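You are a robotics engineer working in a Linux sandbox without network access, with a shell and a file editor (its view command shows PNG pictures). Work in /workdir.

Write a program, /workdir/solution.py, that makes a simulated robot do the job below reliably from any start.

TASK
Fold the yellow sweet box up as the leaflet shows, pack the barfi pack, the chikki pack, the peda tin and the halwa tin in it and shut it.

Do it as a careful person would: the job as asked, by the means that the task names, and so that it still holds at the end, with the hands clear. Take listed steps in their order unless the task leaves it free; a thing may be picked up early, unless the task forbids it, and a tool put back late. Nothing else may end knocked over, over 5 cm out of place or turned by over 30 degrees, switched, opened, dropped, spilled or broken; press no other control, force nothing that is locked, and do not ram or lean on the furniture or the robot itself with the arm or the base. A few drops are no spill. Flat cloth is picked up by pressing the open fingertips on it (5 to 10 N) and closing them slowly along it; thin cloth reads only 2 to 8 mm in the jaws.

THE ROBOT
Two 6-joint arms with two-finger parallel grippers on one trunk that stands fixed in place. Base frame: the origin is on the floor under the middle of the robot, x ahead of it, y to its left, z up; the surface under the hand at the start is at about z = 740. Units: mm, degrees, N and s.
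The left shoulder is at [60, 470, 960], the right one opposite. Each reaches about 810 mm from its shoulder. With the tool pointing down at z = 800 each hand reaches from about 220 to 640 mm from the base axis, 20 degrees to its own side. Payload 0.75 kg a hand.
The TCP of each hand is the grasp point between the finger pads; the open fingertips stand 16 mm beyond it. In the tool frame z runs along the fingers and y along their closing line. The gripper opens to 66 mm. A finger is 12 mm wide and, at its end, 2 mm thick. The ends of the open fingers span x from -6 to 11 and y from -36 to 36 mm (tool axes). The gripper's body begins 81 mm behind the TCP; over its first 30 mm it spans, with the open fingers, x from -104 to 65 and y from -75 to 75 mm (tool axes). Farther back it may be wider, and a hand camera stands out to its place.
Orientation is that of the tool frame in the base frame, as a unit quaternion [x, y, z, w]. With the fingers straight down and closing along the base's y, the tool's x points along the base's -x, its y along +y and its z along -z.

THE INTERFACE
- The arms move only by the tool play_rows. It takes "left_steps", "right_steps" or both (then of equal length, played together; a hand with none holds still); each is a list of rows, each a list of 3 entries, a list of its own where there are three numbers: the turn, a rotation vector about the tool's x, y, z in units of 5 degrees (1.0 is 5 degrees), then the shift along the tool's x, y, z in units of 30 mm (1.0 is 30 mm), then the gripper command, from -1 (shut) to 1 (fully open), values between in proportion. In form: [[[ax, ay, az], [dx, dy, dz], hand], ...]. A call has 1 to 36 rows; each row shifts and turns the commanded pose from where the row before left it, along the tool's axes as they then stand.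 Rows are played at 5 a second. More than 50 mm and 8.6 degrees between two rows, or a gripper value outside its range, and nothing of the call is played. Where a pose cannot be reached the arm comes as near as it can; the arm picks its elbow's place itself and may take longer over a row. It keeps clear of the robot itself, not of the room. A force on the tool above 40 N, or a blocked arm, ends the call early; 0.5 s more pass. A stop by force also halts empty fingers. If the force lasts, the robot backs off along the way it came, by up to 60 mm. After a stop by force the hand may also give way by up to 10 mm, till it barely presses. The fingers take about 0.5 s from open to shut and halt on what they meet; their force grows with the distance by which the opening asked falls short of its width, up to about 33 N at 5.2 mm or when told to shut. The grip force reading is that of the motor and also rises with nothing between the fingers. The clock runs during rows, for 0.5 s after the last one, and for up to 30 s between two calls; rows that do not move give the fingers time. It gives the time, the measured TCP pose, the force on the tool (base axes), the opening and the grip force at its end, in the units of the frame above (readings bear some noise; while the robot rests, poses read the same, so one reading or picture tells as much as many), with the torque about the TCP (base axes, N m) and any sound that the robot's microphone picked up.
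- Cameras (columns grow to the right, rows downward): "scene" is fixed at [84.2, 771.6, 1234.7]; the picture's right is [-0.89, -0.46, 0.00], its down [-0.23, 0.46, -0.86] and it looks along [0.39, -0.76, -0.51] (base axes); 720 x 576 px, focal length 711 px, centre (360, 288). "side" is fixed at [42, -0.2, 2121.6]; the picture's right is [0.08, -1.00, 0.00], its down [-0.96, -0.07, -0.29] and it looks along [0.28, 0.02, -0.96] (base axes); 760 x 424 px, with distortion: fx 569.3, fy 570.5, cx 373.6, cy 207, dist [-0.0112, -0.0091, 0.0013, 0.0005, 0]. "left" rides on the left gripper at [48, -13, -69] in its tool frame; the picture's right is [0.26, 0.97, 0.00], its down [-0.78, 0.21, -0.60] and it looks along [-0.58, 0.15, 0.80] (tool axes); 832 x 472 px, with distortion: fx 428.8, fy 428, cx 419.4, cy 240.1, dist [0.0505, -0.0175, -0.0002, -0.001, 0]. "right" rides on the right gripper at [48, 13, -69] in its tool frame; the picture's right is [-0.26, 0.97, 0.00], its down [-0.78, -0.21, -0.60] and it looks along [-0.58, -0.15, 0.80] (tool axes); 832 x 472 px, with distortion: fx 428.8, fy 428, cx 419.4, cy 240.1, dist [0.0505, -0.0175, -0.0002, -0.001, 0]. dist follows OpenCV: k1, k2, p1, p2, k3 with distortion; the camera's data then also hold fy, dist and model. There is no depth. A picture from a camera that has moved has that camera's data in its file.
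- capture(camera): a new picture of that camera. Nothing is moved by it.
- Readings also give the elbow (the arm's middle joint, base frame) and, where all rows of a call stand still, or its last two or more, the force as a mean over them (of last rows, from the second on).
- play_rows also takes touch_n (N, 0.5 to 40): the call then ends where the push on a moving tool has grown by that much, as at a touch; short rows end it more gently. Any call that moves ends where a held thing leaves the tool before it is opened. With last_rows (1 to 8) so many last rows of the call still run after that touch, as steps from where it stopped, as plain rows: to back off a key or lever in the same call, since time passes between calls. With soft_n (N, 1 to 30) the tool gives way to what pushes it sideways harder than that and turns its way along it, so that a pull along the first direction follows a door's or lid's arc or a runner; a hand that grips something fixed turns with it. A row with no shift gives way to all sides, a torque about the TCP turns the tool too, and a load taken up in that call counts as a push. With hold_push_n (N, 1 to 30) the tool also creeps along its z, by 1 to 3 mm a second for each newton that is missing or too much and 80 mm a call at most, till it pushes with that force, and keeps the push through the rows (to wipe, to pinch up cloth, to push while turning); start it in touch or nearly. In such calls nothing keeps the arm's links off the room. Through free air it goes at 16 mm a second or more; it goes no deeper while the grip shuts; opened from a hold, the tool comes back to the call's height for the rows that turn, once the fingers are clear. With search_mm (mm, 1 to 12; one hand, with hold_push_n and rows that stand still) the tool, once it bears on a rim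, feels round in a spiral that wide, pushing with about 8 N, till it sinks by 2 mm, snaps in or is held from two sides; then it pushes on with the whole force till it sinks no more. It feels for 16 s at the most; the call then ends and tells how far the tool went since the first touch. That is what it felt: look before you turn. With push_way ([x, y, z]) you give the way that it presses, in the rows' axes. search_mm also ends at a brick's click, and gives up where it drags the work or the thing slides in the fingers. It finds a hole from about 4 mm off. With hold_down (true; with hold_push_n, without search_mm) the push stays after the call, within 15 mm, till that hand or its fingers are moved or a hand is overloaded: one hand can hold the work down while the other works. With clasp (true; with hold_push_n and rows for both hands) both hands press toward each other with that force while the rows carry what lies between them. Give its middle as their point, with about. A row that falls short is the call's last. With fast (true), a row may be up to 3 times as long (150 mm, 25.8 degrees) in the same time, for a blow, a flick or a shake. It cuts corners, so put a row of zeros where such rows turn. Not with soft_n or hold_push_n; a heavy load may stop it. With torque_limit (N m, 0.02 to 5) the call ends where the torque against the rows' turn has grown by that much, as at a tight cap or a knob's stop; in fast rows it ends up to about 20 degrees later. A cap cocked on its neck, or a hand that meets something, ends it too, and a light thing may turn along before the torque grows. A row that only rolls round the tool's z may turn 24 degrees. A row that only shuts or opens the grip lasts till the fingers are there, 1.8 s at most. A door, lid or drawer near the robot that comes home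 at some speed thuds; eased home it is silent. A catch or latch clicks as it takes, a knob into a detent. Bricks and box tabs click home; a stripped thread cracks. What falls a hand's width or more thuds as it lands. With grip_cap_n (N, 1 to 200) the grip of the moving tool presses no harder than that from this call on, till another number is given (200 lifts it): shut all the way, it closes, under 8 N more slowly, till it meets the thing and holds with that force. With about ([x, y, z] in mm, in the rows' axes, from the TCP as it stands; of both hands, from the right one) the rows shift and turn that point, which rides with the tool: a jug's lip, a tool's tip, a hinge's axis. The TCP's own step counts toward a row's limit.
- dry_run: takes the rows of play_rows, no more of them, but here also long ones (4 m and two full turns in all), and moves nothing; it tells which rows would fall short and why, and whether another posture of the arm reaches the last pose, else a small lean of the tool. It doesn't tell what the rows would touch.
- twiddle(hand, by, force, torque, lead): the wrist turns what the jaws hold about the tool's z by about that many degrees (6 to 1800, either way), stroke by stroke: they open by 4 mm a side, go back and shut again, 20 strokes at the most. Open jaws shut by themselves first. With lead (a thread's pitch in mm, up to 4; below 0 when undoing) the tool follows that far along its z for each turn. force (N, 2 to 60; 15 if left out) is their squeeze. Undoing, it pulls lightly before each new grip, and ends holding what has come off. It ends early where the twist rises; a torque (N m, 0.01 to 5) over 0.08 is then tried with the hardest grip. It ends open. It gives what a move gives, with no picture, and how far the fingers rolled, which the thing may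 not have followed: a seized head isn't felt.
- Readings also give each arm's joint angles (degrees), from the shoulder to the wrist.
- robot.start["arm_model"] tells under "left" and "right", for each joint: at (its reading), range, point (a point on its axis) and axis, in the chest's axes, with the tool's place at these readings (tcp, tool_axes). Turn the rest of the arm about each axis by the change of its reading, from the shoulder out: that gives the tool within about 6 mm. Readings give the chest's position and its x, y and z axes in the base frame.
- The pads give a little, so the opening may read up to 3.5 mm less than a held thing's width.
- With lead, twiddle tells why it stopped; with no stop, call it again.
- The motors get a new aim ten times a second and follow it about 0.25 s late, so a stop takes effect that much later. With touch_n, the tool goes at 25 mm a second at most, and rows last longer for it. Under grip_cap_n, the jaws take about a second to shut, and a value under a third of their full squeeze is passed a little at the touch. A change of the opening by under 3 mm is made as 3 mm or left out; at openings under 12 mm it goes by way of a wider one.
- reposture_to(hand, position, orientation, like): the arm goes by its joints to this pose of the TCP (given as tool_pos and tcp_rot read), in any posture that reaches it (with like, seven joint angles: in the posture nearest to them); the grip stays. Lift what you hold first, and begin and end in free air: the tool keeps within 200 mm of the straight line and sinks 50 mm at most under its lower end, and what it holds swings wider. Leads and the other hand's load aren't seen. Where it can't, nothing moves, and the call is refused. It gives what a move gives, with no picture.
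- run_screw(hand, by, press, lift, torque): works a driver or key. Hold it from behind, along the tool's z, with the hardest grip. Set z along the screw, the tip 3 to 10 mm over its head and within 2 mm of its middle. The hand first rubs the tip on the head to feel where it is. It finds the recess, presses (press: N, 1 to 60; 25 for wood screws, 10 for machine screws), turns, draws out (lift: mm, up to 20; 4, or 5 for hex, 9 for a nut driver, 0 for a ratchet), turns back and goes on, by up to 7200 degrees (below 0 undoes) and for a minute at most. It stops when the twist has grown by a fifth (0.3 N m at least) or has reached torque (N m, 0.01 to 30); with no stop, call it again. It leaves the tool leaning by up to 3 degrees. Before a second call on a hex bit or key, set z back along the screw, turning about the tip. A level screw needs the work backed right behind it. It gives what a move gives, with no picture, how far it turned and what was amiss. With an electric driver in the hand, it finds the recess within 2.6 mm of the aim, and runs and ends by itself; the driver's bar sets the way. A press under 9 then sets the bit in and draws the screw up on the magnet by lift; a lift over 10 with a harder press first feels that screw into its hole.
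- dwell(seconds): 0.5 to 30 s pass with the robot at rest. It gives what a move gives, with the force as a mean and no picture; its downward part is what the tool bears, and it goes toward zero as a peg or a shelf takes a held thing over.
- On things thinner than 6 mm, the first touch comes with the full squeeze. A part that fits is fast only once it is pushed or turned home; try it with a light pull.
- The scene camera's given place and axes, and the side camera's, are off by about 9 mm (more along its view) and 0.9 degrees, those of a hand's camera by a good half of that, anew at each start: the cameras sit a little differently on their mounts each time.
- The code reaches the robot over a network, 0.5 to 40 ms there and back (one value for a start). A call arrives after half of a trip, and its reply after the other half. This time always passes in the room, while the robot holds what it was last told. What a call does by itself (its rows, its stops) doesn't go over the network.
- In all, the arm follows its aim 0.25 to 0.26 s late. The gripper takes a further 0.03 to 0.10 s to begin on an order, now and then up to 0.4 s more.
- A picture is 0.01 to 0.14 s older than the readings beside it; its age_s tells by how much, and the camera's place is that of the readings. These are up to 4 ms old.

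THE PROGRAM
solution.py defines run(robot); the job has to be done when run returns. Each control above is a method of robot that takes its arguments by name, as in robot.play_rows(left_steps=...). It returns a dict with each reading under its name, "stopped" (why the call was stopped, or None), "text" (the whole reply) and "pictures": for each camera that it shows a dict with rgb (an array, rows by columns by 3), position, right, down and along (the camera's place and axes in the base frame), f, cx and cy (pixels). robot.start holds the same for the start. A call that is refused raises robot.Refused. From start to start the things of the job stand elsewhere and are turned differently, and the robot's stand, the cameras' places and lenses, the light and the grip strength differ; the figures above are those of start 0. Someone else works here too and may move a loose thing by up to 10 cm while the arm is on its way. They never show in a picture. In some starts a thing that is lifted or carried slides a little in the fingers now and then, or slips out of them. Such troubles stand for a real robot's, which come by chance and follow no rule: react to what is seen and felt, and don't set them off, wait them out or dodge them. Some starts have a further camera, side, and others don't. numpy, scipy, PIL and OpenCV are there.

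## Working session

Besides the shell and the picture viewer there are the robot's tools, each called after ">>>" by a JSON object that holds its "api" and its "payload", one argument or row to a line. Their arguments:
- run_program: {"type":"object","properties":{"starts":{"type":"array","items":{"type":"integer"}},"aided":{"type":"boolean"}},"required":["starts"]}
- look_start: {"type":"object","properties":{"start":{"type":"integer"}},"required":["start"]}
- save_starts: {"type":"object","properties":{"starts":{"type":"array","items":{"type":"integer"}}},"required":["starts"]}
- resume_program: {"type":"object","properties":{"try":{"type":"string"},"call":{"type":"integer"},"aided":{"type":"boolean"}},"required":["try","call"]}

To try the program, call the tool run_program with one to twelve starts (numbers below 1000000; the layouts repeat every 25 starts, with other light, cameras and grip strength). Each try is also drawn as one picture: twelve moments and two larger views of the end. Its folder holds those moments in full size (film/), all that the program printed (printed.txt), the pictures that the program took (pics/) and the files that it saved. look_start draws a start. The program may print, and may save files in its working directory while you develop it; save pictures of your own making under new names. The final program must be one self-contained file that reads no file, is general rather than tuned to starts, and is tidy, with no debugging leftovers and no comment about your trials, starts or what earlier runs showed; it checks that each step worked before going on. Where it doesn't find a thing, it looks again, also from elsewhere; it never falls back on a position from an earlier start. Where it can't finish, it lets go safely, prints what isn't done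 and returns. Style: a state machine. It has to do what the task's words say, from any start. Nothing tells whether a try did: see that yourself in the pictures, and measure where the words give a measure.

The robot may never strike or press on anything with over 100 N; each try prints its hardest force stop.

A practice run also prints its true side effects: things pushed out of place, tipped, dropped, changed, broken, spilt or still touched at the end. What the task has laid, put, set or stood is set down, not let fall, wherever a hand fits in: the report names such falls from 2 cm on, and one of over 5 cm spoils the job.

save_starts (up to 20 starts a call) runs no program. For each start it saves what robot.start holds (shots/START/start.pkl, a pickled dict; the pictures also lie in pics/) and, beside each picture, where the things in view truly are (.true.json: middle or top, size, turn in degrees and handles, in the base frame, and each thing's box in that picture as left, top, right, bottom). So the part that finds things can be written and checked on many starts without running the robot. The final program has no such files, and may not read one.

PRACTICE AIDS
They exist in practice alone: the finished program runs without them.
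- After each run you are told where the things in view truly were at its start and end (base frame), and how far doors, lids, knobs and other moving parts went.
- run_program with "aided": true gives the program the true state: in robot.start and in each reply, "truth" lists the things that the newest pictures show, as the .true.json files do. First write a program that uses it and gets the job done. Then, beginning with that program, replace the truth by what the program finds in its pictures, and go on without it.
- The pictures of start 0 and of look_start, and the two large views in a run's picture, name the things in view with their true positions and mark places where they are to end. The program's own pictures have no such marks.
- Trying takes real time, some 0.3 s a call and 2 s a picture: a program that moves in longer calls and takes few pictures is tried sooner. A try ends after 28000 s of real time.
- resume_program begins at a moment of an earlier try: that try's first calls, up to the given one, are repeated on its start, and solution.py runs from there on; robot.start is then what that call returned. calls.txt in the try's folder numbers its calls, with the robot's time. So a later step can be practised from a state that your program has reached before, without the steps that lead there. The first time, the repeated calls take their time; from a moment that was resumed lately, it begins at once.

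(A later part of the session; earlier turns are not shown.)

```bash
cd /workdir; ls; wc -l src/*.py; cat dev/mk.sh; ls runs | tail -20
```

```text
__pycache__
dev
pics
runs
shots
solution.py
src
start0
v
   70 src/a_geom.py
  171 src/b_arm.py
  170 src/c_rig.py
   74 src/d_box.py
  252 src/e_vision.py
  103 src/f_eyes.py
  318 src/g_hands.py
  116 src/h_porter.py
  368 src/i_job.py
 1642 total
#!/bin/sh
# mk.sh "python lines to append"  -> dev build
cd /workdir && (cat src/*.py dev/x4.py; printf '%s\n' "$1") > solution.py && python3 -m py_compile solution.py
f=$(grep -o "^RESUME='[^']*'" solution.py | cut -d"'" -f2); [ -z "$f" ] || [ -f "$f" ] || { echo "MISSING $f"; ls $(dirname $f) | grep '^st' | tr '\n' ' '; }
062_start4
063_start4
064_start4
065_start1
065_start4
066_start1
066_start4
066_start7
067_start1
068_start1
069_start4
070_start4
071_start4
072_start1
073_start0
073_start1
073_start13
073_start7
074_start7
075_start0
```

```bash
cd /workdir; cat src/a_geom.py src/b_arm.py src/c_rig.py
```

```text
import itertools
from collections import Counter

import cv2
import numpy as np
from scipy.optimize import least_squares
from scipy.spatial.transform import Rotation

TABLE = 740.0
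HANDS = ("left", "right")
SIGN = {"left": -1, "right": 1}
DOWN = np.diag([-1.0, 1.0, -1.0])
UP = np.array([0.0, 0.0, 1.0])
BENCH = 172.0           # the hands keep ahead of this x, clear of the robot's own stand
LEAFLET = 580.0         # and, over the box, short of the leaflet, which slopes back from beyond this x


class Trouble(Exception):
    """The job cannot go on."""


class Stopped(Exception):
    """The robot broke off a move."""


def other(hand):
    return HANDS[1 - HANDS.index(hand)]


# ---------------------------------------------------------------- geometry

def rot_y(a):
    c, s = cos(a), sin(a)
    return np.array([[c, 0, s], [0, 1, 0], [-s, 0, c]])


def rot_z(a):
    c, s = cos(a), sin(a)
    return np.array([[c, -s, 0], [s, c, 0], [0, 0, 1]])


def rot(vector):
    """Rotation matrix of a rotation vector in degrees."""
    return cv2.Rodrigues(np.radians(np.asarray(vector, float)))[0]


def rot_vector(matrix):
    return np.degrees(Rotation.from_matrix(matrix).as_rotvec())


def cos(a):
    return np.cos(np.radians(a))


def sin(a):
    return np.sin(np.radians(a))


def heading(a):
    return np.array([cos(a), sin(a), 0.0])


def wrap(a):
    return (a + 180.0) % 360.0 - 180.0


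def attitude(lean_x, lean_y, facing):
    """Fingers down, the body leaning towards +x and +y, the camera side at the bearing 'facing'."""
    return rot([-lean_y, lean_x, 0]) @ rot_z(facing - 180.0) @ DOWN


# ---------------------------------------------------------------- arms

UPPER, FORE, TO_TCP, TO_TIP = 305.94, 300.0, 199.7, 215.7
STIFFNESS = np.array([130.0, 250.0, 230.0, 35.0, 80.0, 15.0])       # N m per radian
# An arm's errors: joint offsets (6), camera shift (3) and turn (3), sag per N m (4), shoulder shift (3) and tilt (2).
ARM_DOUBT = np.repeat([3.0, 5.0, 0.5, 0.2, 2.0, 0.4], [6, 3, 3, 4, 3, 2])

# The hand as boxes (low and high corner) in tool axes, from the point between the fingertips.
HAND_BOXES = np.array([[(-30, -75, -122), (24, 75, -92)],           # rail
                       [(20, -28, -102), (66, 28, -74)],            # camera
                       [(-104, -28, -156), (-30, 28, -104)],        # housing
                       [(-33, -33, -245), (33, 33, -122)]], float)  # motor and wrist
# A finger's sections: distance from its end, half width, inner and outer face.
FINGER = np.array([(0, 6, 0, 2), (20, 12, 2, 11), (40, 18, 3.5, 21), (55, 25, 5, 26), (70, 30, 6, 29), (92, 24, 8, 29)], float)


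def finger_points(opening, side, sections=FINGER):
    return np.array([(x * half, side * (opening / 2 + y), -back) for back, half, inner, outer in sections
                     for x in (-1, 1) for y in (inner, outer)])


def hand_points(opening):
    """Points spread over the hand's outside, in tool axes."""
    points = [finger_points(opening, -1), finger_points(opening, 1)]
    for low, high in HAND_BOXES:
        grid = [np.linspace(a, b, int((b - a) / 30) + 2) for a, b in zip(low, high)]
        points.append(np.stack(np.meshgrid(*grid), -1).reshape(-1, 3))
    return np.vstack(points)


def distance_to_hand(points, tip, tool, opening):
    """Distance of each point from a hand at that pose; 0 or less inside it."""
    p = (points - tip) @ tool
    middle, half = HAND_BOXES.mean(1), (HAND_BOXES[:, 1] - HAND_BOXES[:, 0]) / 2
    gaps = np.abs(p[:, None] - middle) - half
    body = (np.linalg.norm(np.maximum(gaps, 0), axis=2) + np.minimum(gaps.max(2), 0)).min(1)
    back, across = -p[:, 2], np.abs(p[:, 1]) - opening / 2
    width, inner, outer = (np.interp(back, FINGER[:, 0], FINGER[:, k]) for k in (1, 2, 3))
    gaps = np.c_[np.abs(p[:, 0]) - width, np.maximum(inner - across, across - outer), np.maximum(-back, back - 92)]
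    return np.minimum(body, np.linalg.norm(np.maximum(gaps, 0), axis=1) + np.minimum(gaps.max(1), 0))


def shoulder(hand):
    return np.array([60.0, -470.0 * SIGN[hand], 960.0])


def forward(hand, q):
    """Wrist point, tool axes, elbow point and joint axes at the joint angles q."""
    s = SIGN[hand]
    waist = rot_z(s * q[0])
    elbow = shoulder(hand) + waist @ rot_y(q[1]) @ [60.0, 0, 300.0]
    fore = waist @ rot_y(q[1] + q[2])
    rolled = fore @ rot_z(s * q[3])
    tool = rolled @ rot_y(q[4]) @ rot_z(s * q[5])
    axes = np.array([[0, 0, s], waist[:, 1], waist[:, 1], s * fore[:, 2], rolled[:, 1], s * tool[:, 2]])
    return elbow + FORE * fore[:, 2], tool, elbow, axes


def inverse(hand, wrist, tool, near=None):
    """Joint angles for a wrist point and tool axes; a point too far off is pulled into reach."""
    s = SIGN[hand]
    d = wrist - shoulder(hand)
    length = np.linalg.norm(d)
    bearing, slope = np.degrees(np.arctan2(d[1], d[0])), np.degrees(np.arccos(d[2] / length))
    length = np.clip(length, 60.0, UPPER + FORE - 4)
    upper = slope - np.degrees(np.arccos((UPPER ** 2 + length ** 2 - FORE ** 2) / (2 * UPPER * length)))
    fore = slope + np.degrees(np.arccos((FORE ** 2 + length ** 2 - UPPER ** 2) / (2 * FORE * length)))
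    w = (rot_z(bearing) @ rot_y(fore)).T @ tool
    q = np.array([s * bearing, upper - 11.31, fore - upper + 11.31,
                  s * np.degrees(np.arctan2(w[1, 2], w[0, 2])),
                  np.degrees(np.arccos(np.clip(w[2, 2], -1, 1))),
                  s * np.degrees(np.arctan2(w[2, 1], -w[2, 0]))])
    if near is not None:
        other = np.r_[q[:3], wrap(q[3] + 180), -q[4], wrap(q[5] + 180)]
        if np.abs(other - near).sum() < np.abs(q - near).sum():
            return other
    return q


def joint_room(q):
    """How far the joints are from their ends, from the stretched arm and from the straight wrist."""
    return min(2 * (68 - q[1]), q[2] - 28, 168 - abs(q[3]), 1.5 * (q[4] - 10), 1.5 * (120 - q[4]), 1.5 * (170 - abs(q[5])))


def gravity_torque(hand, q):
    wrist, tool, elbow, axes = forward(hand, q)
    top = shoulder(hand)
    moments = [0.8 * (elbow - top) / 2 + 0.7 * ((elbow + wrist) / 2 - top) + wrist + 90 * tool[:, 2] - top,
               0.7 * (wrist - elbow) / 2 + wrist + 90 * tool[:, 2] - elbow, 90 * tool[:, 2], 90 * tool[:, 2]]
    return np.array([0.0] + [9.81e-3 * (m[0] * a[1] - m[1] * a[0]) for m, a in zip(moments, axes[1:5])] + [0.0])


class Arm:
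    """One arm: what it reads, where it truly is, and the rows that bring its fingertips to a pose."""

    def __init__(self, hand, reading):
        self.hand = hand
        self.errors = np.zeros(len(ARM_DOUBT))
        self.lead_up = np.array([0.12, -0.16, 0.18, 0.13, 0.07, 0.3])
        self.lead_down = np.array([-0.12, -1.58, -0.6, -0.17, -0.29, -0.3])
        self.going_up = np.zeros(6, bool)
        self.run = np.zeros(6)          # how far each joint has gone since it last turned back
        self.opening = reading[hand + "_width"]
        self.lost = True                # the pose that the robot takes for the commanded one is not known exactly
        self.read(reading)
        self.adopt()

    def read(self, reading):
        listed = np.array(reading[self.hand + "_joint angles"], float)[[0, 1, 3, 4, 5, 6]]
        self.read_tool = Rotation.from_quat(reading[self.hand + "_tcp_rot"]).as_matrix()
        self.read_tcp = np.array(reading[self.hand + "_tool_pos"], float)
        self.q = listed
        self.width = reading[self.hand + "_width"]
        self.squeeze = reading[self.hand + "_gripper_force"]
        self.force = np.array(reading[self.hand + "_wrist_force"], float)

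    def adopt(self):
        """Take the pose as it is read for the commanded one, as the robot does after a stop."""
        self.commanded = (self.read_tcp, self.read_tool)
        self.aim, self.push = self.q.copy(), np.zeros(3)

    def deviation(self, q, errors):
        return errors[:6] + np.r_[0, errors[12:16], 0] * gravity_torque(self.hand, q)

    def wrist(self, q, errors):
        """True wrist point and tool axes at these joint readings."""
        wrist, tool, _, _ = forward(self.hand, q + self.deviation(q, errors))
        top, tilt = shoulder(self.hand), rot([*errors[19:21], 0])
        return top + errors[16:19] + tilt @ (wrist - top), tilt @ tool

    def tip(self, q):
        """True place of the point between the fingertips, and the true tool axes."""
        wrist, tool = self.wrist(q, self.errors)
        return wrist + TO_TIP * tool[:, 2], tool

    def joints_for(self, tip, tool, near=None):
        top, tilt = shoulder(self.hand), rot([*self.errors[19:21], 0])
        wrist = top + tilt.T @ (tip - TO_TIP * tool[:, 2] - top - self.errors[16:19])
        true = inverse(self.hand, wrist, tilt.T @ tool, near)
        return true - self.deviation(true - self.errors[:6], self.errors)

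    def strain(self, q, force):
        """How far the soft joints must be commanded past q for the fingertips to push with that force."""
        wrist, tool, elbow, axes = forward(self.hand, q)
        levers = wrist + TO_TIP * tool[:, 2] - np.array([shoulder(self.hand)] * 2 + [elbow] + [wrist] * 3)
        return np.degrees(np.cross(axes, levers) @ force / 1000 / STIFFNESS)

    def row(self, q, opening, push):
        """The row that takes the joints on to q, leading each by what its friction holds it back."""
        strain = self.strain(q, push)
        change = np.where(np.abs(q - self.aim) > 0.03, q - self.aim, strain - self.strain(q, self.push))
        going_up = np.where(np.abs(change) > 0.03, change > 0, self.going_up)
        self.run = np.where(going_up == self.going_up, self.run, 0) + np.abs(q - self.aim)
        self.going_up = going_up
        lead = np.where(going_up, self.lead_up, self.lead_down) + strain
        lead -= (0, 0.15, 0.1, 0.8, 0.24, 0) * (gravity_torque(self.hand, q) - (0, 6.5, 3.3, 0, 0, 0))
        self.push = push
        wrist, tool, _, _ = forward(self.hand, q + lead)
        old_tcp, old_tool = self.commanded
        shift, turn = old_tool.T @ (wrist + TO_TCP * tool[:, 2] - old_tcp), rot_vector(old_tool.T @ tool)
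        part = 1 / max(1.0, np.linalg.norm(shift) / 49, np.linalg.norm(turn) / 8.5)
        self.commanded = (old_tcp + old_tool @ shift * part, old_tool @ rot(turn * part))
        self.aim, self.opening = q, opening
        return [(turn * part / 5).tolist(), (shift * part / 30).tolist(), float(np.clip(opening / 33.0 - 1, -1, 1))]

    def learn(self, gain):
        """After a move through free air, correct the leads by what the joints have missed."""
        miss = np.clip(self.aim - self.q, -1.0, 1.0) * np.where(self.run > 1.5, gain, 0.0)
        self.lead_up = self.lead_up + miss * np.where(self.going_up, 1.0, 0.6)
        self.lead_down = self.lead_down + miss * np.where(self.going_up, 0.6, 1.0)


class Spot:
    """Where a hand is to be: the point between its fingertips, its axes, its opening and its push (N)."""

    def __init__(self, tip, tool, opening, push=(0.0, 0.0, 0.0)):
        self.tip, self.tool, self.opening = np.asarray(tip, float), tool, float(opening)
        self.push = np.asarray(push, float)

    def but(self, shift=(0, 0, 0), opening=None, push=None):
        return Spot(self.tip + shift, self.tool, self.opening if opening is None else opening,
                    self.push if push is None else push)

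    def towards(self, end, part):
        turn = rot_vector(self.tool.T @ end.tool)
        return Spot(self.tip + (end.tip - self.tip) * part, self.tool @ rot(turn * part),
                    self.opening + (end.opening - self.opening) * part, self.push + (end.push - self.push) * part)

    def rows_to(self, end, step):
        turn = np.linalg.norm(rot_vector(self.tool.T @ end.tool))
        return int(max(np.linalg.norm(end.tip - self.tip) / step, turn / 5, np.linalg.norm(end.push - self.push) / 8,
                       abs(end.opening - self.opening) / 25)) + 1

    def points(self):
        return self.tip + hand_points(self.opening) @ self.tool.T

    def distance(self, points):
        return distance_to_hand(points, self.tip, self.tool, self.opening).min()


class Rig:
    """Both arms: moves them through spots and keeps their readings."""

    def __init__(self, robot):
        self.robot = robot
        self.reply, self.clicks = robot.start, 0
        self.arms = {hand: Arm(hand, robot.start) for hand in HANDS}

    def aimed(self, hand):
        arm = self.arms[hand]
        return Spot(*arm.tip(arm.aim), arm.opening, arm.push)

    def actual(self, hand):
        arm = self.arms[hand]
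        return Spot(*arm.tip(arm.q), arm.width)

    def line_steps(self, paths, step):
        """Joint angles, opening and push, row by row, for hands that pass through their spots in time together."""
        spots = {hand: [self.aimed(hand)] + list(path) for hand, path in paths.items()}
        steps = {hand: [] for hand in paths}
        for k in range(max(len(path) for path in paths.values())):
            legs = {hand: (path[min(k, len(path) - 1)], path[min(k + 1, len(path) - 1)]) for hand, path in spots.items()}
            count = max(start.rows_to(end, step) for start, end in legs.values())
            for hand, (start, end) in legs.items():
                arm = self.arms[hand]
                for i in range(1, count + 1):
                    spot = start.towards(end, i / count)
                    q = arm.joints_for(spot.tip, spot.tool, steps[hand][-1][0] if steps[hand] else arm.aim)
                    steps[hand].append((q, spot.opening, spot.push))
        return steps

    def joint_steps(self, hand, spot):
        """The same for a hand whose joints all turn evenly, except that it keeps its height and keeps off the stand."""
        arm, start = self.arms[hand], self.aimed(hand)
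        change = arm.joints_for(spot.tip, spot.tool) - arm.aim
        count = int(max(np.linalg.norm(spot.tip - start.tip) / 30, np.abs(change[3:]).sum() / 7, np.abs(change[:3]).sum() / 4)) + 1
        steps = []
        for part in np.arange(1, count + 1) / count:
            q = arm.aim + change * part
            passed = Spot(*arm.tip(q), spot.opening)
            short = np.maximum((BENCH + 5 - passed.points()[:, 0].min(), 0, min(start.tip[2], spot.tip[2]) - passed.tip[2]), 0)
            steps.append((arm.joints_for(passed.tip + short, passed.tool, q) if short.max() > 1 else q, spot.opening, spot.push))
        return steps

    def play(self, steps, free=False, **options):
        count = max(len(path) for path in steps.values()) + 1
        for first in range(0, count, 36):
            rows = {hand + "_steps": [self.arms[hand].row(*path[min(i, len(path) - 1)])
                                      for i in range(first, min(count, first + 36))] for hand, path in steps.items()}
            self.note(self.robot.play_rows(**rows, **options))
            if self.reply["stopped"] or "out of reach" in self.reply["text"]:
                for arm in self.arms.values():
                    arm.adopt()
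                    arm.lost = True
                raise Stopped(self.reply["stopped"] or "a pose was out of reach")
        for hand in steps:
            if free and not self.arms[hand].lost:
                self.arms[hand].learn(0.3)

    def move(self, paths, step=20.0, free=False, **options):
        self.play(self.line_steps(paths, step), free, **options)

    def go(self, hand, *spots, **options):
        self.move({hand: spots}, **options)

    def rise(self, hands, height):
        """Stop pushing, then go straight up until the fingertips are that high above the table."""
        spots = {hand: self.aimed(hand).but(push=(0, 0, 0)) for hand in hands}
        paths = {hand: [spot, spot.but(UP * (TABLE + height - spot.tip[2]))] for hand, spot in spots.items()
                 if spot.tip[2] < TABLE + height - 5}
        if paths:
            self.move(paths)

    def travel(self, spots):
        """Through free air, joint by joint."""
        self.play({hand: self.joint_steps(hand, spot) for hand, spot in spots.items()}, free=True)
        for hand in spots:
            arm = self.arms[hand]
            if arm.lost:
                tcp, tool = arm.commanded
                self.note(self.robot.reposture_to(hand=hand, position=tcp.tolist(),
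                                                  orientation=Rotation.from_matrix(tool).as_quat().tolist()))
                arm.lost = False

    def room(self, hand, spots, others=(), enough=-np.inf):
        """The least that the spots leave to the joints' ends, the table, the stand and the other things."""
        arm, least = self.arms[hand], np.inf
        for spot in spots:
            points = spot.points()
            least = min(least, joint_room(arm.joints_for(spot.tip, spot.tool)), points[48:, 2].min() - TABLE - 8,
                        points[:, 0].min() - BENCH, *(spot.distance(body) - 5 for body in others))
            if least <= enough:
                break
        return least

    def choose(self, hand, spots_for, choices, others=None, least=-np.inf, ample=12.0):
        """The earliest of the choices whose spots leave ample room, else the one that leaves most, if that is enough."""
        others = [self.aimed(other(hand)).points()] if others is None else others
        best = (least, None)
        for choice in choices:
            room = self.room(hand, spots_for(choice), others, best[0])
            if room > best[0]:
                best = (room, choice)
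            if room > ample:
                break
        return best[1]

    def wait(self, seconds):
        self.note(self.robot.dwell(seconds=seconds))

    def note(self, reply):
        self.reply = reply
        self.clicks += "click" in reply["text"]
        for arm in self.arms.values():
            arm.read(reply)


class Frame:
    """The box's frame on the table: x across it away from the robot, y towards the lid, z up."""

    def __init__(self, x, y, yaw, lid_side):
        self.origin = np.array([x, y, TABLE])
        self.yaw, self.lid_side = yaw, lid_side
        self.axes = rot_z(yaw) @ np.diag([1.0, lid_side, 1.0])

    def place(self, points):
        return self.origin + np.asarray(points, float) @ self.axes.T

    def local(self, points):
        return (points - self.origin) @ self.axes

    def towards(self, end, part):
        x, y, _ = self.origin + (end.origin - self.origin) * part
        return Frame(x, y, self.yaw + (end.yaw - self.yaw) * part, self.lid_side)

    def tool(self, lean_x, lean_y, facing):
        return rot_z(self.yaw) @ attitude(lean_x, lean_y * self.lid_side, facing * self.lid_side)

    def spot(self, point, pose, opening=0.0, push=(0, 0, 0)):
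        return Spot(self.place(point), self.tool(*pose), opening, self.axes @ push)
```

```bash
cd /workdir; cat src/d_box.py src/g_hands.py
```

```text
# ---------------------------------------------------------------- the box

def mirrored(outline):
    return [(-x, y) for x, y in outline]


def whole(half):
    return half + mirrored(half)[::-1]


def list_panels():
    """Each panel's parent, a point of its crease, the way out from the crease, and its outline on the flat blank."""
    panels = {
        "base": (None, (0, 0), (1, 0), whole([(81.6, -71.6), (81.6, 71.6)])),
        "front": ("base", (0, -71.6), (0, -1), whole([(83.1, -71.6), (83.1, -122.6)])),
        "top": ("front", (0, -122.6), (0, -1), whole([(78.2, -122.6), (78.2, -129.4)])),
        "inner": ("top", (0, -129.4), (0, -1),
                  whole([(78, -129.4), (75, -176.7), (61, -176.7), (59.5, -179.8), (28.5, -179.8), (27, -176.7)])),
        "back": ("base", (0, 71.6), (0, 1), whole([(80.6, 71.6), (80.6, 122.6)])),
        "lid": ("back", (0, 122.6), (0, 1), whole([(77.1, 122.6), (77.1, 255.6)])),
        "flap": ("lid", (0, 255.6), (0, 1), whole([(72, 255.6), (60, 297.8)]))}
    for name, s in (("far", 1), ("near", -1)):
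        for part, parent, (x, y), (dx, dy), outline in (
                ("side", "base", (81.6, 0), (1, 0), [(81.6, -68.2), (132.6, -68.2), (132.6, 68.2), (81.6, 68.2)]),
                ("front ear", name + " side", (107, -68.2), (0, -1),
                 [(84.3, -68.2), (84.3, -126.8), (120, -126.8), (130, -107), (130, -68.2)]),
                ("back ear", name + " side", (107, 68.2), (0, 1),
                 [(84.3, 68.2), (84.3, 125.3), (120, 125.3), (130, 106), (130, 68.2)]),
                ("wing", "lid", (77.1, 204), (1, 0),
                 [(77.1, 127.8), (88, 131.5), (99, 141), (110, 157), (119.4, 176), (119.4, 232), (77.1, 248.3)])):
            panels[name + " " + part] = (parent, (s * x, y), (s * dx, dy), outline if s > 0 else mirrored(outline))
    return panels


PANELS = list_panels()
CREASES = [name for name in PANELS if name != "base"]
EARS = [name for name in PANELS if name.endswith("ear")]
CARD = 3.0
SLOT = [(26.7, -65.8), (63.2, -65.8), (63.2, -61.3), (26.7, -61.3)]


def folded(angles):
    """For each panel, the turn and the shift that take it from the flat blank to its place in the box's frame."""
    places = {}
    for name, (parent, point, out, _) in PANELS.items():
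        turn, shift = places[parent] if parent else (np.eye(3), np.zeros(3))
        pivot = np.array([*point, CARD / 2])
        own = rot(np.array([out[1], -out[0], 0.0]) * angles.get(name, 0.0))
        places[name] = (turn @ own, shift + turn @ (pivot - own @ pivot))
    return places


def rim(outline, step):
    """Points along an outline on the flat blank."""
    corners = np.array(outline, float)
    points = [np.linspace(a, b, int(np.linalg.norm(b - a) / step) + 1, endpoint=False)
              for a, b in zip(corners, np.roll(corners, -1, 0))]
    return np.c_[np.vstack(points), np.full(sum(map(len, points)), CARD / 2)]


def spread(name):
    """Points all over a panel, on the flat blank."""
    points = rim(PANELS[name][3], 12.0)
    return np.vstack([points.mean(0) + (points - points.mean(0))[::step] / step for step in (1, 2, 4)])


SPREADS = {name: spread(name) for name in PANELS}


def surface(frame, angles):
    """Points all over the box, in the base frame."""
    return frame.place(np.vstack([SPREADS[name] @ turn.T + shift for name, (turn, shift) in folded(angles).items()]))


# ---------------------------------------------------------------- handwork

class Crease:
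    """A crease that lies on the table, and the hand's spots for turning the flap beyond it."""

    def __init__(self, frame, point, out, length):
        self.frame, self.length = frame, length
        self.point, self.out = np.array([*point, 0.0]), np.array([*out, 0.0])
        self.slant, self.facing = 0, 0

    def poses(self, slants):
        """Slants along the crease, with either facing that closes the fingers across it."""
        return [(slant, facing) for slant in slants for facing in ((270, 90) if self.out[0] else (180, 0))]

    def posed(self, pose):
        self.slant, self.facing = pose
        return self

    def tool(self, lean):
        frame = self.frame
        slant = (0, self.slant) if self.out[0] else (self.slant, 0)
        return rot(frame.axes @ np.cross(UP, self.out) * frame.lid_side * lean) @ frame.tool(*slant, self.facing)

    def along(self, angle):
        return cos(angle) * self.out + sin(angle) * UP

    def pinch(self, turn, span, opening, height, force=0.0, inwards=0.0):
        """The inner fingertip on the card short of the crease, the outer one 'span' from it, turned up about it."""
        inner = self.point - (62 - self.length) * self.out + height * UP
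        return Spot(self.frame.place(inner + span / 2 * self.along(turn)), self.tool(-turn), opening,
                    self.frame.axes @ (-force * UP - inwards * self.out))

    def behind(self, angle, radius, lean, opening=66.0, press=0.0, drive=0.0, deeper=0.0):
        """The outer fingertip behind the flap at that angle, pressing towards the crease and driving it on."""
        frame, tool = self.frame, self.tool(lean)
        radial, normal = self.along(angle), self.along(angle + 90)
        finger = frame.place(self.point + 1.5 * UP + radius * radial - 1.5 * normal) + deeper * tool[:, 2]
        across = tool[:, 1] * np.sign(tool[:, 1] @ frame.axes @ self.out)
        return Spot(finger - opening / 2 * across, tool, opening, frame.axes @ (drive * normal - press * radial))


class Hands:
    """What the two hands do to the box. 'front' is the hand on the front wall's side, 'back' the other."""

    def __init__(self, rig, frame):
        self.rig, self.frame, self.angles = rig, frame, dict.fromkeys(CREASES, 0.0)
        self.front, self.back = ("right", "left") if frame.lid_side > 0 else ("left", "right")

    def end(self, hand):
        return 1 if hand == self.back else -1

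    def surface(self):
        return surface(self.frame, self.angles)

    def headroom(self):
        """The height at which the fingertips pass over the box."""
        return max(85.0, self.surface()[:, 2].max() - TABLE + 30)

    def approach(self, hand, spot):
        """Over the box to above the spot, and down to it."""
        rig, height = self.rig, self.headroom()
        rig.rise([hand], height)
        rig.travel({hand: spot.but(UP * max(0.0, TABLE + height - spot.tip[2]), push=(0, 0, 0))})
        if spot.tip[2] < TABLE + height:
            rig.go(hand, spot, free=True)

    def let_go(self, hands):
        """From wherever the hands have stopped: stop pushing, open the fingers a little and draw back along them."""
        spots = {hand: self.rig.actual(hand) for hand in hands}
        paths = {}
        for hand, spot in spots.items():
            spot.opening = min(66.0, spot.opening + 16)
            if spot.tip[2] < TABLE + self.headroom():
                paths[hand] = [spot, spot.but(4 * UP), spot.but(45 * UP - 25 * spot.tool[:, 2])]
        if paths:
            self.rig.move(paths, 12, grip_cap_n=200)

    def hold(self, hand, x, y, leans=(28, 34, 22, 40)):
        """Press the card down on the table with the shut fingers, leaning out of the other hand's way."""
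        rig, end = self.rig, self.end(hand)
        poses = [(0, end * lean, facing) for lean in leans for facing in (180 + 90 * end, 180 - 90 * end)]
        pose = rig.choose(hand, lambda pose: [self.frame.spot((x, y, z), pose) for z in (3, 85)], poses, [])
        self.approach(hand, self.frame.spot((x, y, 13), pose))
        rig.go(hand, self.frame.spot((x, y, 3), pose), self.frame.spot((x, y, 3), pose, push=(0, 0, -17)), step=5)

    def drag(self, goal):
        """Slide the blank to the goal with the fingertips of both hands."""
        rig, start = self.rig, self.frame
        holds = {self.back: ((0, 190), (0, 12, 90)), self.front: ((0, -20), (0, -15, 270))}

        def spot(frame, hand, height, push=(0, 0, 0)):
            return frame.spot((*holds[hand][0], height), holds[hand][1]).but(push=push)

        rig.rise(HANDS, self.headroom())
        rig.travel({hand: spot(start, hand, self.headroom()) for hand in HANDS})
        rig.move({hand: [spot(start, hand, 13)] for hand in HANDS}, free=True)
        rig.move({hand: [spot(start, hand, 3), spot(start, hand, 3, -12 * UP)] for hand in HANDS}, 5)
        paths = {}
        for hand in HANDS:
            height = rig.actual(hand).tip[2] - TABLE
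            way = spot(goal, hand, 0).tip - spot(start, hand, 0).tip
            push = 5 * way / max(np.linalg.norm(way), 1.0) - 12 * UP
            paths[hand] = [spot(start.towards(goal, part), hand, height, push) for part in (0, 0.25, 0.5, 0.75, 1)]
        rig.move(paths, 8)
        rig.move({hand: [rig.actual(hand).but(UP * z, opening=0) for z in (0, 15, 85)] for hand in HANDS}, 15)

    def slide(self, goal):
        """Take the box by its finished front wall and slide it to the goal."""
        rig, hand, start = self.rig, self.front, self.frame

        def spot(frame, pose, z, opening):
            return frame.spot((0, -68.2, z), pose, opening)

        pose = rig.choose(hand, lambda pose: [spot(frame, pose, z, 40) for frame in (start, goal) for z in (32, 85)],
                          [(lean, 0, facing) for lean in (0, -10, -20) for facing in (180, 0)])
        self.approach(hand, spot(start, pose, 32, 40))
        rig.go(hand, spot(start, pose, 32, 0), spot(start, pose, 32, 0), grip_cap_n=12)
        rig.go(hand, spot(goal, pose, 32, 0), step=10)
        rig.go(hand, spot(goal, pose, 32, 40), spot(goal, pose, 32, 40), spot(goal, pose, 85, 40), grip_cap_n=200)

    def prise(self, hand, crease, tilt):
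        """Raise a flat flap: with one fingertip on the card, catch the flap's edge with the other and turn the hand."""
        rig, arm, length = self.rig, self.rig.arms[hand], crease.length
        inside, top, force = 62 - length, 45.0, 17.0
        crease.posed(rig.choose(hand, lambda pose: [crease.posed(pose).pinch(turn, 66, 66, 3) for turn in (-6, 8, 20, 32, top)],
                                crease.poses((0, -5, 5, -10, 10, -15, 15, -20, 20))))
        self.approach(hand, crease.pinch(-tilt, 66, 66, 14))
        rig.go(hand, crease.pinch(-tilt, 66, 66, 3), crease.pinch(-tilt, 66, 66, 3, force), step=5)
        height = rig.actual(hand).tip[2] - TABLE + 1.5
        rig.go(hand, crease.pinch(-tilt, 66, length + 4, height, force, 4), grip_cap_n=10)
        inside = np.clip(arm.width + 2 - length, 5, inside)
        steps, q = [], arm.aim
        for turn in (-1, 2, 6, 10, 16, 22, 29, 36, 43):
            span = inside * cos(turn) + np.sqrt(length ** 2 - (inside * sin(turn)) ** 2)
            spot = crease.pinch(turn, span, length + (4 if turn < 0 else -4), height, force, np.interp(turn, (10, 36), (4, 0)))
            q = arm.joints_for(spot.tip, spot.tool, q)
            steps.append((q, spot.opening, spot.push))
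        rig.play({hand: steps})
        rig.go(hand, crease.pinch(turn, 66, 66, height, 6), crease.pinch(turn, 66, 66, height + 2),
               crease.pinch(turn, 66, 66, height + 12), crease.pinch(turn / 2, 66, 66, height + 35),
               crease.pinch(0, 66, 66, height + 70), grip_cap_n=200)

    def push_up(self, hand, crease, angle, slants, radius):
        """Get a finger behind a flap that stands at that angle, and push it upright."""
        rig, length = self.rig, crease.length
        depth = min(length * sin(angle) - 1, 22)
        crease.posed(rig.choose(hand, lambda pose: [crease.posed(pose).behind(min(angle, 45), length + 8, 8, deeper=depth),
                                                    crease.behind(90, radius, 5, 40), crease.behind(135, radius, 15, 40)],
                                crease.poses(slants)))
        if angle > 45:
            self.approach(hand, crease.behind(angle - 14, length, 8, deeper=14))
            rig.go(hand, crease.behind(max(70, angle), radius, 5, 50, drive=2), step=8)
            return
        self.approach(hand, crease.behind(angle, length + 9, 8, deeper=depth - 7))
        rig.go(hand, crease.behind(angle, length + 8, 8, deeper=depth).but(push=-2 * UP), step=8)
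        rig.go(hand, crease.behind(angle, length, 8, press=6, deeper=depth),
               crease.behind(angle + 10, length, 8, press=6, drive=2, deeper=depth),
               crease.behind(max(40, angle + 12), length, 8, press=6, drive=4, deeper=depth + 2),
               crease.behind(max(55, angle + 14), length, 8, press=3, drive=4, deeper=depth + 4),
               crease.behind(max(70, angle + 16), radius, 5, 50, drive=4), step=8)

    def fold(self, hand, crease, angle, to, slants, seconds, drive):
        """Push a flap over to the angle 'to' and keep it there, so that the crease sets."""
        rig, radius = self.rig, crease.length - 14
        self.push_up(hand, crease, angle, slants, radius)
        rig.go(hand, *[crease.behind(a, radius, 5 if a < 130 else 15, 40 if a < 140 else 20, drive=4 if a < 130 else drive)
                       for a in (*np.arange(95, to, 20), to)], step=8)
        rig.wait(seconds)
        away = crease.behind(0.45 * to, radius + 8, 8, 48)
        rig.go(hand, *[crease.behind(a, radius + 2, 12, 30) for a in np.arange(to - 25, 100, -25)],
               crease.behind(0.5 * to + 10, radius + 4, 8, 48), away, away.but(45 * UP), step=12)

    def brace(self, hand, side):
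        """Take a side by its faces, and keep it upright and the box down."""
        rig, end = self.rig, self.end(hand)

        def spot(pose, x, z, opening, force=0):
            return self.frame.spot((side * x, end * (12 + 0.5 * z), z), pose, opening, (0, 0, -force))

        poses = [(side * 9, end * lean, facing) for lean in (28, 34, 40, 46, 22) for facing in (180 + 90 * end, 180 - 90 * end)]
        pose = rig.choose(hand, lambda pose: [spot(pose, 93, 85, 56), spot(pose, 88, 26, 56)], poses, [])
        self.approach(hand, spot(pose, 93, 70, 56))
        rig.go(hand, spot(pose, 86, 26, 56), spot(pose, 83, 26, 0), spot(pose, 83, 26, 0), spot(pose, 86, 26, 0, 12), step=12)

    def fold_ear(self, side, end):
        """Brace the side, sweep its ear round and pinch it flat against the side."""
        rig = self.rig
        hand = self.back if end > 0 else self.front

        def spot(pose, x, y, opening, z=26):
            return self.frame.spot((side * (x + opening / 2), end * y, z), pose, opening)

        self.brace(other(hand), side)
        poses = [(lean_x, end * lean_y, facing) for lean_y in (10, 16, 22, 28, 34) for lean_x in (0, -side * 8) for facing in (270, 90)]
        pose = rig.choose(hand, lambda pose: [spot(pose, 125, 90, 0), spot(pose, 108, 108, 0), spot(pose, 42, 60, 64),
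                                              spot(pose, 77, 36, 12)], poses)
        self.approach(hand, spot(pose, 125, 90, 0))
        rig.go(hand, spot(pose, 105, 102, 0), spot(pose, 80, 107, 24), spot(pose, 58, 100, 48), spot(pose, 44, 82, 62),
               spot(pose, 42, 60, 64), spot(pose, 46, 38, 58), spot(pose, 66, 36, 32), spot(pose, 77, 36, 12), step=8)
        rig.go(hand, spot(pose, 52, 42, 56), spot(pose, 44, 50, 64), spot(pose, 44, 50, 64, 80), spot(pose, 10, 100, 64, 95), step=12)
        braced = rig.aimed(other(hand)).but(push=(0, 0, 0))
        rig.go(other(hand), braced, braced.but(opening=50), braced.but(-70 * braced.tool[:, 2], 50))

    def roll(self):
        """With one finger, push the front wall up and the inner wall over the ears; then pinch both walls together."""
        rig, hand = self.rig, self.front
        way = [(-190, 4, 36, 0, 0, -2), (-176, 3, 36, 0, 4, -1), (-163, 26, 36, 0, 3.5, 1), (-140, 55, 40, 20, 4, 0),
               (-118, 64, 44, 46, 4, -2), (-97, 72, 47, 58, 3.5, -2), (-77, 76, 48, 60, 3, -2), (-62, 73, 48, 48, 4, -2),
               (-50, 66, 46, 34, 5, -2), (-48, 57, 32, 29, 5, -4), (-48, 48, 16, 26, 5, -7), (-48, 38, 2, 26, 4, -9),
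               (-50, 30, 0, 38, 0, -9), (-50, 20, 0, 38, 0, -8), (-50, 13, 0, 34, 0, -5), (-56, 12, 0, 20, 0, -4),
               (-62, 10, 0, 12, 0, -3)]       # the inner fingertip's y and z, the lean, the opening, the push along y and z

        def path(slant):
            return [self.frame.spot((28, y - opening / 2 * cos(lean), z - opening / 2 * sin(lean)), (slant, -lean, 180), opening, (0, *push))
                    for y, z, lean, opening, *push in way]

        self.hold(self.back, 0, 50, (34, 28))
        spots = path(rig.choose(hand, path, (6, 0, 12)))
        self.approach(hand, spots[0].but(8 * UP, push=(0, 0, 0)))
        rig.go(hand, *spots[:-2], step=7)
        rig.go(hand, *spots[-2:], spots[-1].but(opening=0, push=-4 * UP), step=7, grip_cap_n=6)

    def seat(self):
        """While the front hand pinches the wall, press on its top with the other till the tabs click."""
        rig, hand = self.rig, self.back

        def spot(pose, z, force=0):
            return self.frame.spot((-58, -69, z), pose, 0, (0, 0, -force))

        poses = [(-lean_x, lean_y, facing) for lean_x in (15, 22, 28) for lean_y in (15, 25, 32) for facing in (270, 90, 225, 45)]
        pose = rig.choose(hand, lambda pose: [spot(pose, 55), spot(pose, 85)], poses)
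        rig.rise([hand], 75)
        rig.travel({hand: spot(pose, 78).but(self.frame.axes @ (-10, 50, 0))})
        rig.go(hand, spot(pose, 72), free=True)
        rig.go(self.front, rig.aimed(self.front).but(push=-8 * UP))
        rig.go(hand, spot(pose, 58), spot(pose, 57, 3), step=5)
        for force in (12, 20, 24, 27, 30, 33):
            rig.go(hand, spot(pose, 56, force), step=6)
            rig.wait(1)
            if rig.clicks:
                break
        rig.go(hand, spot(pose, 58), spot(pose, 80), spot(pose, 90).but(self.frame.axes @ (0, 80, 0)))
        pinch = rig.aimed(self.front).but(push=(0, 0, 0))
        rig.go(self.front, pinch.but(opening=60), pinch.but(70 * UP, 60), grip_cap_n=200)

    def raise_lid(self):
        """Hold the base down, take the lid by its near wing and stand it upright with the back wall."""
        rig, frame, hand, wing = self.rig, self.frame, self.back, self.angles["near wing"]
        crease, start = Crease(frame, (-77.1, 185), (-1, 0), 42.5), self.angles["back"]

        def spot(pose, back, opening):
            turn, shift = folded({"back": back})["lid"]
            return Spot(frame.place(turn @ (crease.point + 1.5 * UP + 17 * crease.along(wing)) + shift),
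                        frame.axes @ turn @ frame.axes.T @ crease.posed(pose).tool(90 - wing), opening)

        self.hold(self.front, 25, -15, (28, 22))
        pose = rig.choose(hand, lambda pose: [spot(pose, back, 0) for back in (0, 20, 40, 60, 85)], [(48, 90), (48, 270)])
        first, last = spot(pose, start, 36), spot(pose, 85, 40)
        self.approach(hand, first.but(-55 * first.tool[:, 2]))
        rig.go(hand, first, first.but(opening=0), first.but(opening=0), step=10, grip_cap_n=12)
        rig.go(hand, *[spot(pose, back, 0) for back in np.linspace(start, 85, 7)[1:]], step=10)
        rig.wait(6)
        away = Spot(last.tip + 50 * UP, spot(pose, 55, 40).tool, 40)
        rig.go(hand, last, last, away, Spot(away.tip + frame.axes @ (0, 130, 0), spot(pose, 20, 40).tool, 40), grip_cap_n=200)

    def shut(self):
        """The back hand brings the lid over; the front hand steadies the box, tucks the flap in and presses the lid flush."""
        rig, frame, front, back = self.rig, self.frame, self.front, self.back
        wall, lid, flap = (self.angles[name] for name in ("back", "lid", "flap"))

        def on_lid(wall, lid, radius):
            turn, shift = folded({"back": wall, "lid": lid})["lid"]
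            return turn @ (0, 122.6 + radius, 0) + shift, turn[:, 1], turn[:, 2]

        def behind(pose, wall, lid, radius, press, drive, lean=35):
            """The foremost finger behind the lid; with a radius beyond its end, hooked that far over it."""
            point, along, inwards = on_lid(wall, lid, min(radius, 134.5))
            over = max(radius - 134.5, 0)
            tip = point + over * np.array([0, -sin(lean), -cos(lean)]) + (35 + 0.45 * over) * np.array([0, cos(lean), -sin(lean)])
            return frame.spot(tip, (pose[0], lean, pose[1]), 66, press * along + drive * inwards)

        def astride(pose, lid, down=3, forward=2):
            """One finger on the lid, the other behind the back wall."""
            top, rear = on_lid(90, lid, 45)[0], np.array([0, 73.1, 36])
            lean = np.degrees(np.arctan2(top[2] - rear[2], rear[1] - top[1]))
            return frame.spot((top + rear) / 2, (pose[0], lean, pose[1]), np.linalg.norm(top - rear), (0, -forward, -down))

        def on_flap(lid, flap, drive=0, off=0, radius=30):
            turn, shift = folded({"back": 90, "lid": lid, "flap": flap})["flap"]
            return frame.spot(turn @ (0, 255.6 + radius, -1 - off) + shift, (0, -48, 180), 0, drive * turn[:, 2])

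        def on_wall(y, z, force=0, lean=48, opening=0):
            return frame.spot((0, y, z), (0, -lean, 180), opening, (0, 0, -force))

        def path(pose):
            way = [(wall, lid, 159.5, -1, 0), (wall + 10, lid + 3, 159.5, -1.5, 1), (max(62, wall + 12), max(6, lid + 4), 149.5, -1, 1.5),
                   (86, max(10, lid + 5), 110, 0, 1.5), (90, max(25, lid + 6), 85, 0, 2), (90, max(40, lid + 7), 56, 0, 2.5, 42),
                   (90, max(48, lid + 8), 48, 0, 3, 46)]
            return [behind(pose, *stage) for stage in way]

        self.approach(front, on_wall(-61, 64))
        rig.go(front, on_wall(-61, 55), on_wall(-61, 54.5, 10), step=5)
        pose = rig.choose(back, lambda pose: path(pose) + [astride(pose, 63), astride(pose, 90)],
                          [(lean, facing) for lean in (0, 10, 20, -10) for facing in (180, 0)])
        self.approach(back, path(pose)[0].but(frame.axes @ (0, 14, 0), push=(0, 0, 0)))
        rig.go(back, *path(pose), step=7)
        rig.go(front, on_wall(-66, 60), on_wall(-115, 66), on_flap(63, flap, 0, 35))
        rig.go(back, astride(pose, 63), step=6)
        rig.go(front, on_flap(63, flap), on_flap(63, max(80, flap), 2), on_flap(63, 95, 4), on_flap(63, 106, 5), step=5)
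        rig.move({back: [astride(pose, 71, 4), astride(pose, 79, 5)], front: [on_flap(71, 103, 5), on_flap(79, 101, 4, radius=20)]}, 3)
        rig.go(front, on_flap(79, 101, 0, 20, 20), on_wall(-100, 105, 0, 30), on_wall(-62, 100, 0, 3, 18))
        rig.move({back: [astride(pose, 84, 6)], front: [on_wall(-61, 68, 0, 3, 18)]}, 4)
        rig.move({back: [astride(pose, 88, 4)], front: [on_wall(-60, 54, 14, 3, 18)]}, 3)
        rig.wait(8)
        rig.go(back, astride(pose, 88, 0, 0), astride(pose, 88, 0, 0).but(frame.axes @ (0, 8, 25), 66), step=4)
        rig.go(front, on_wall(-60, 56, 0, 3, 18), on_wall(-75, 90, 0, 3, 18), step=6)
```

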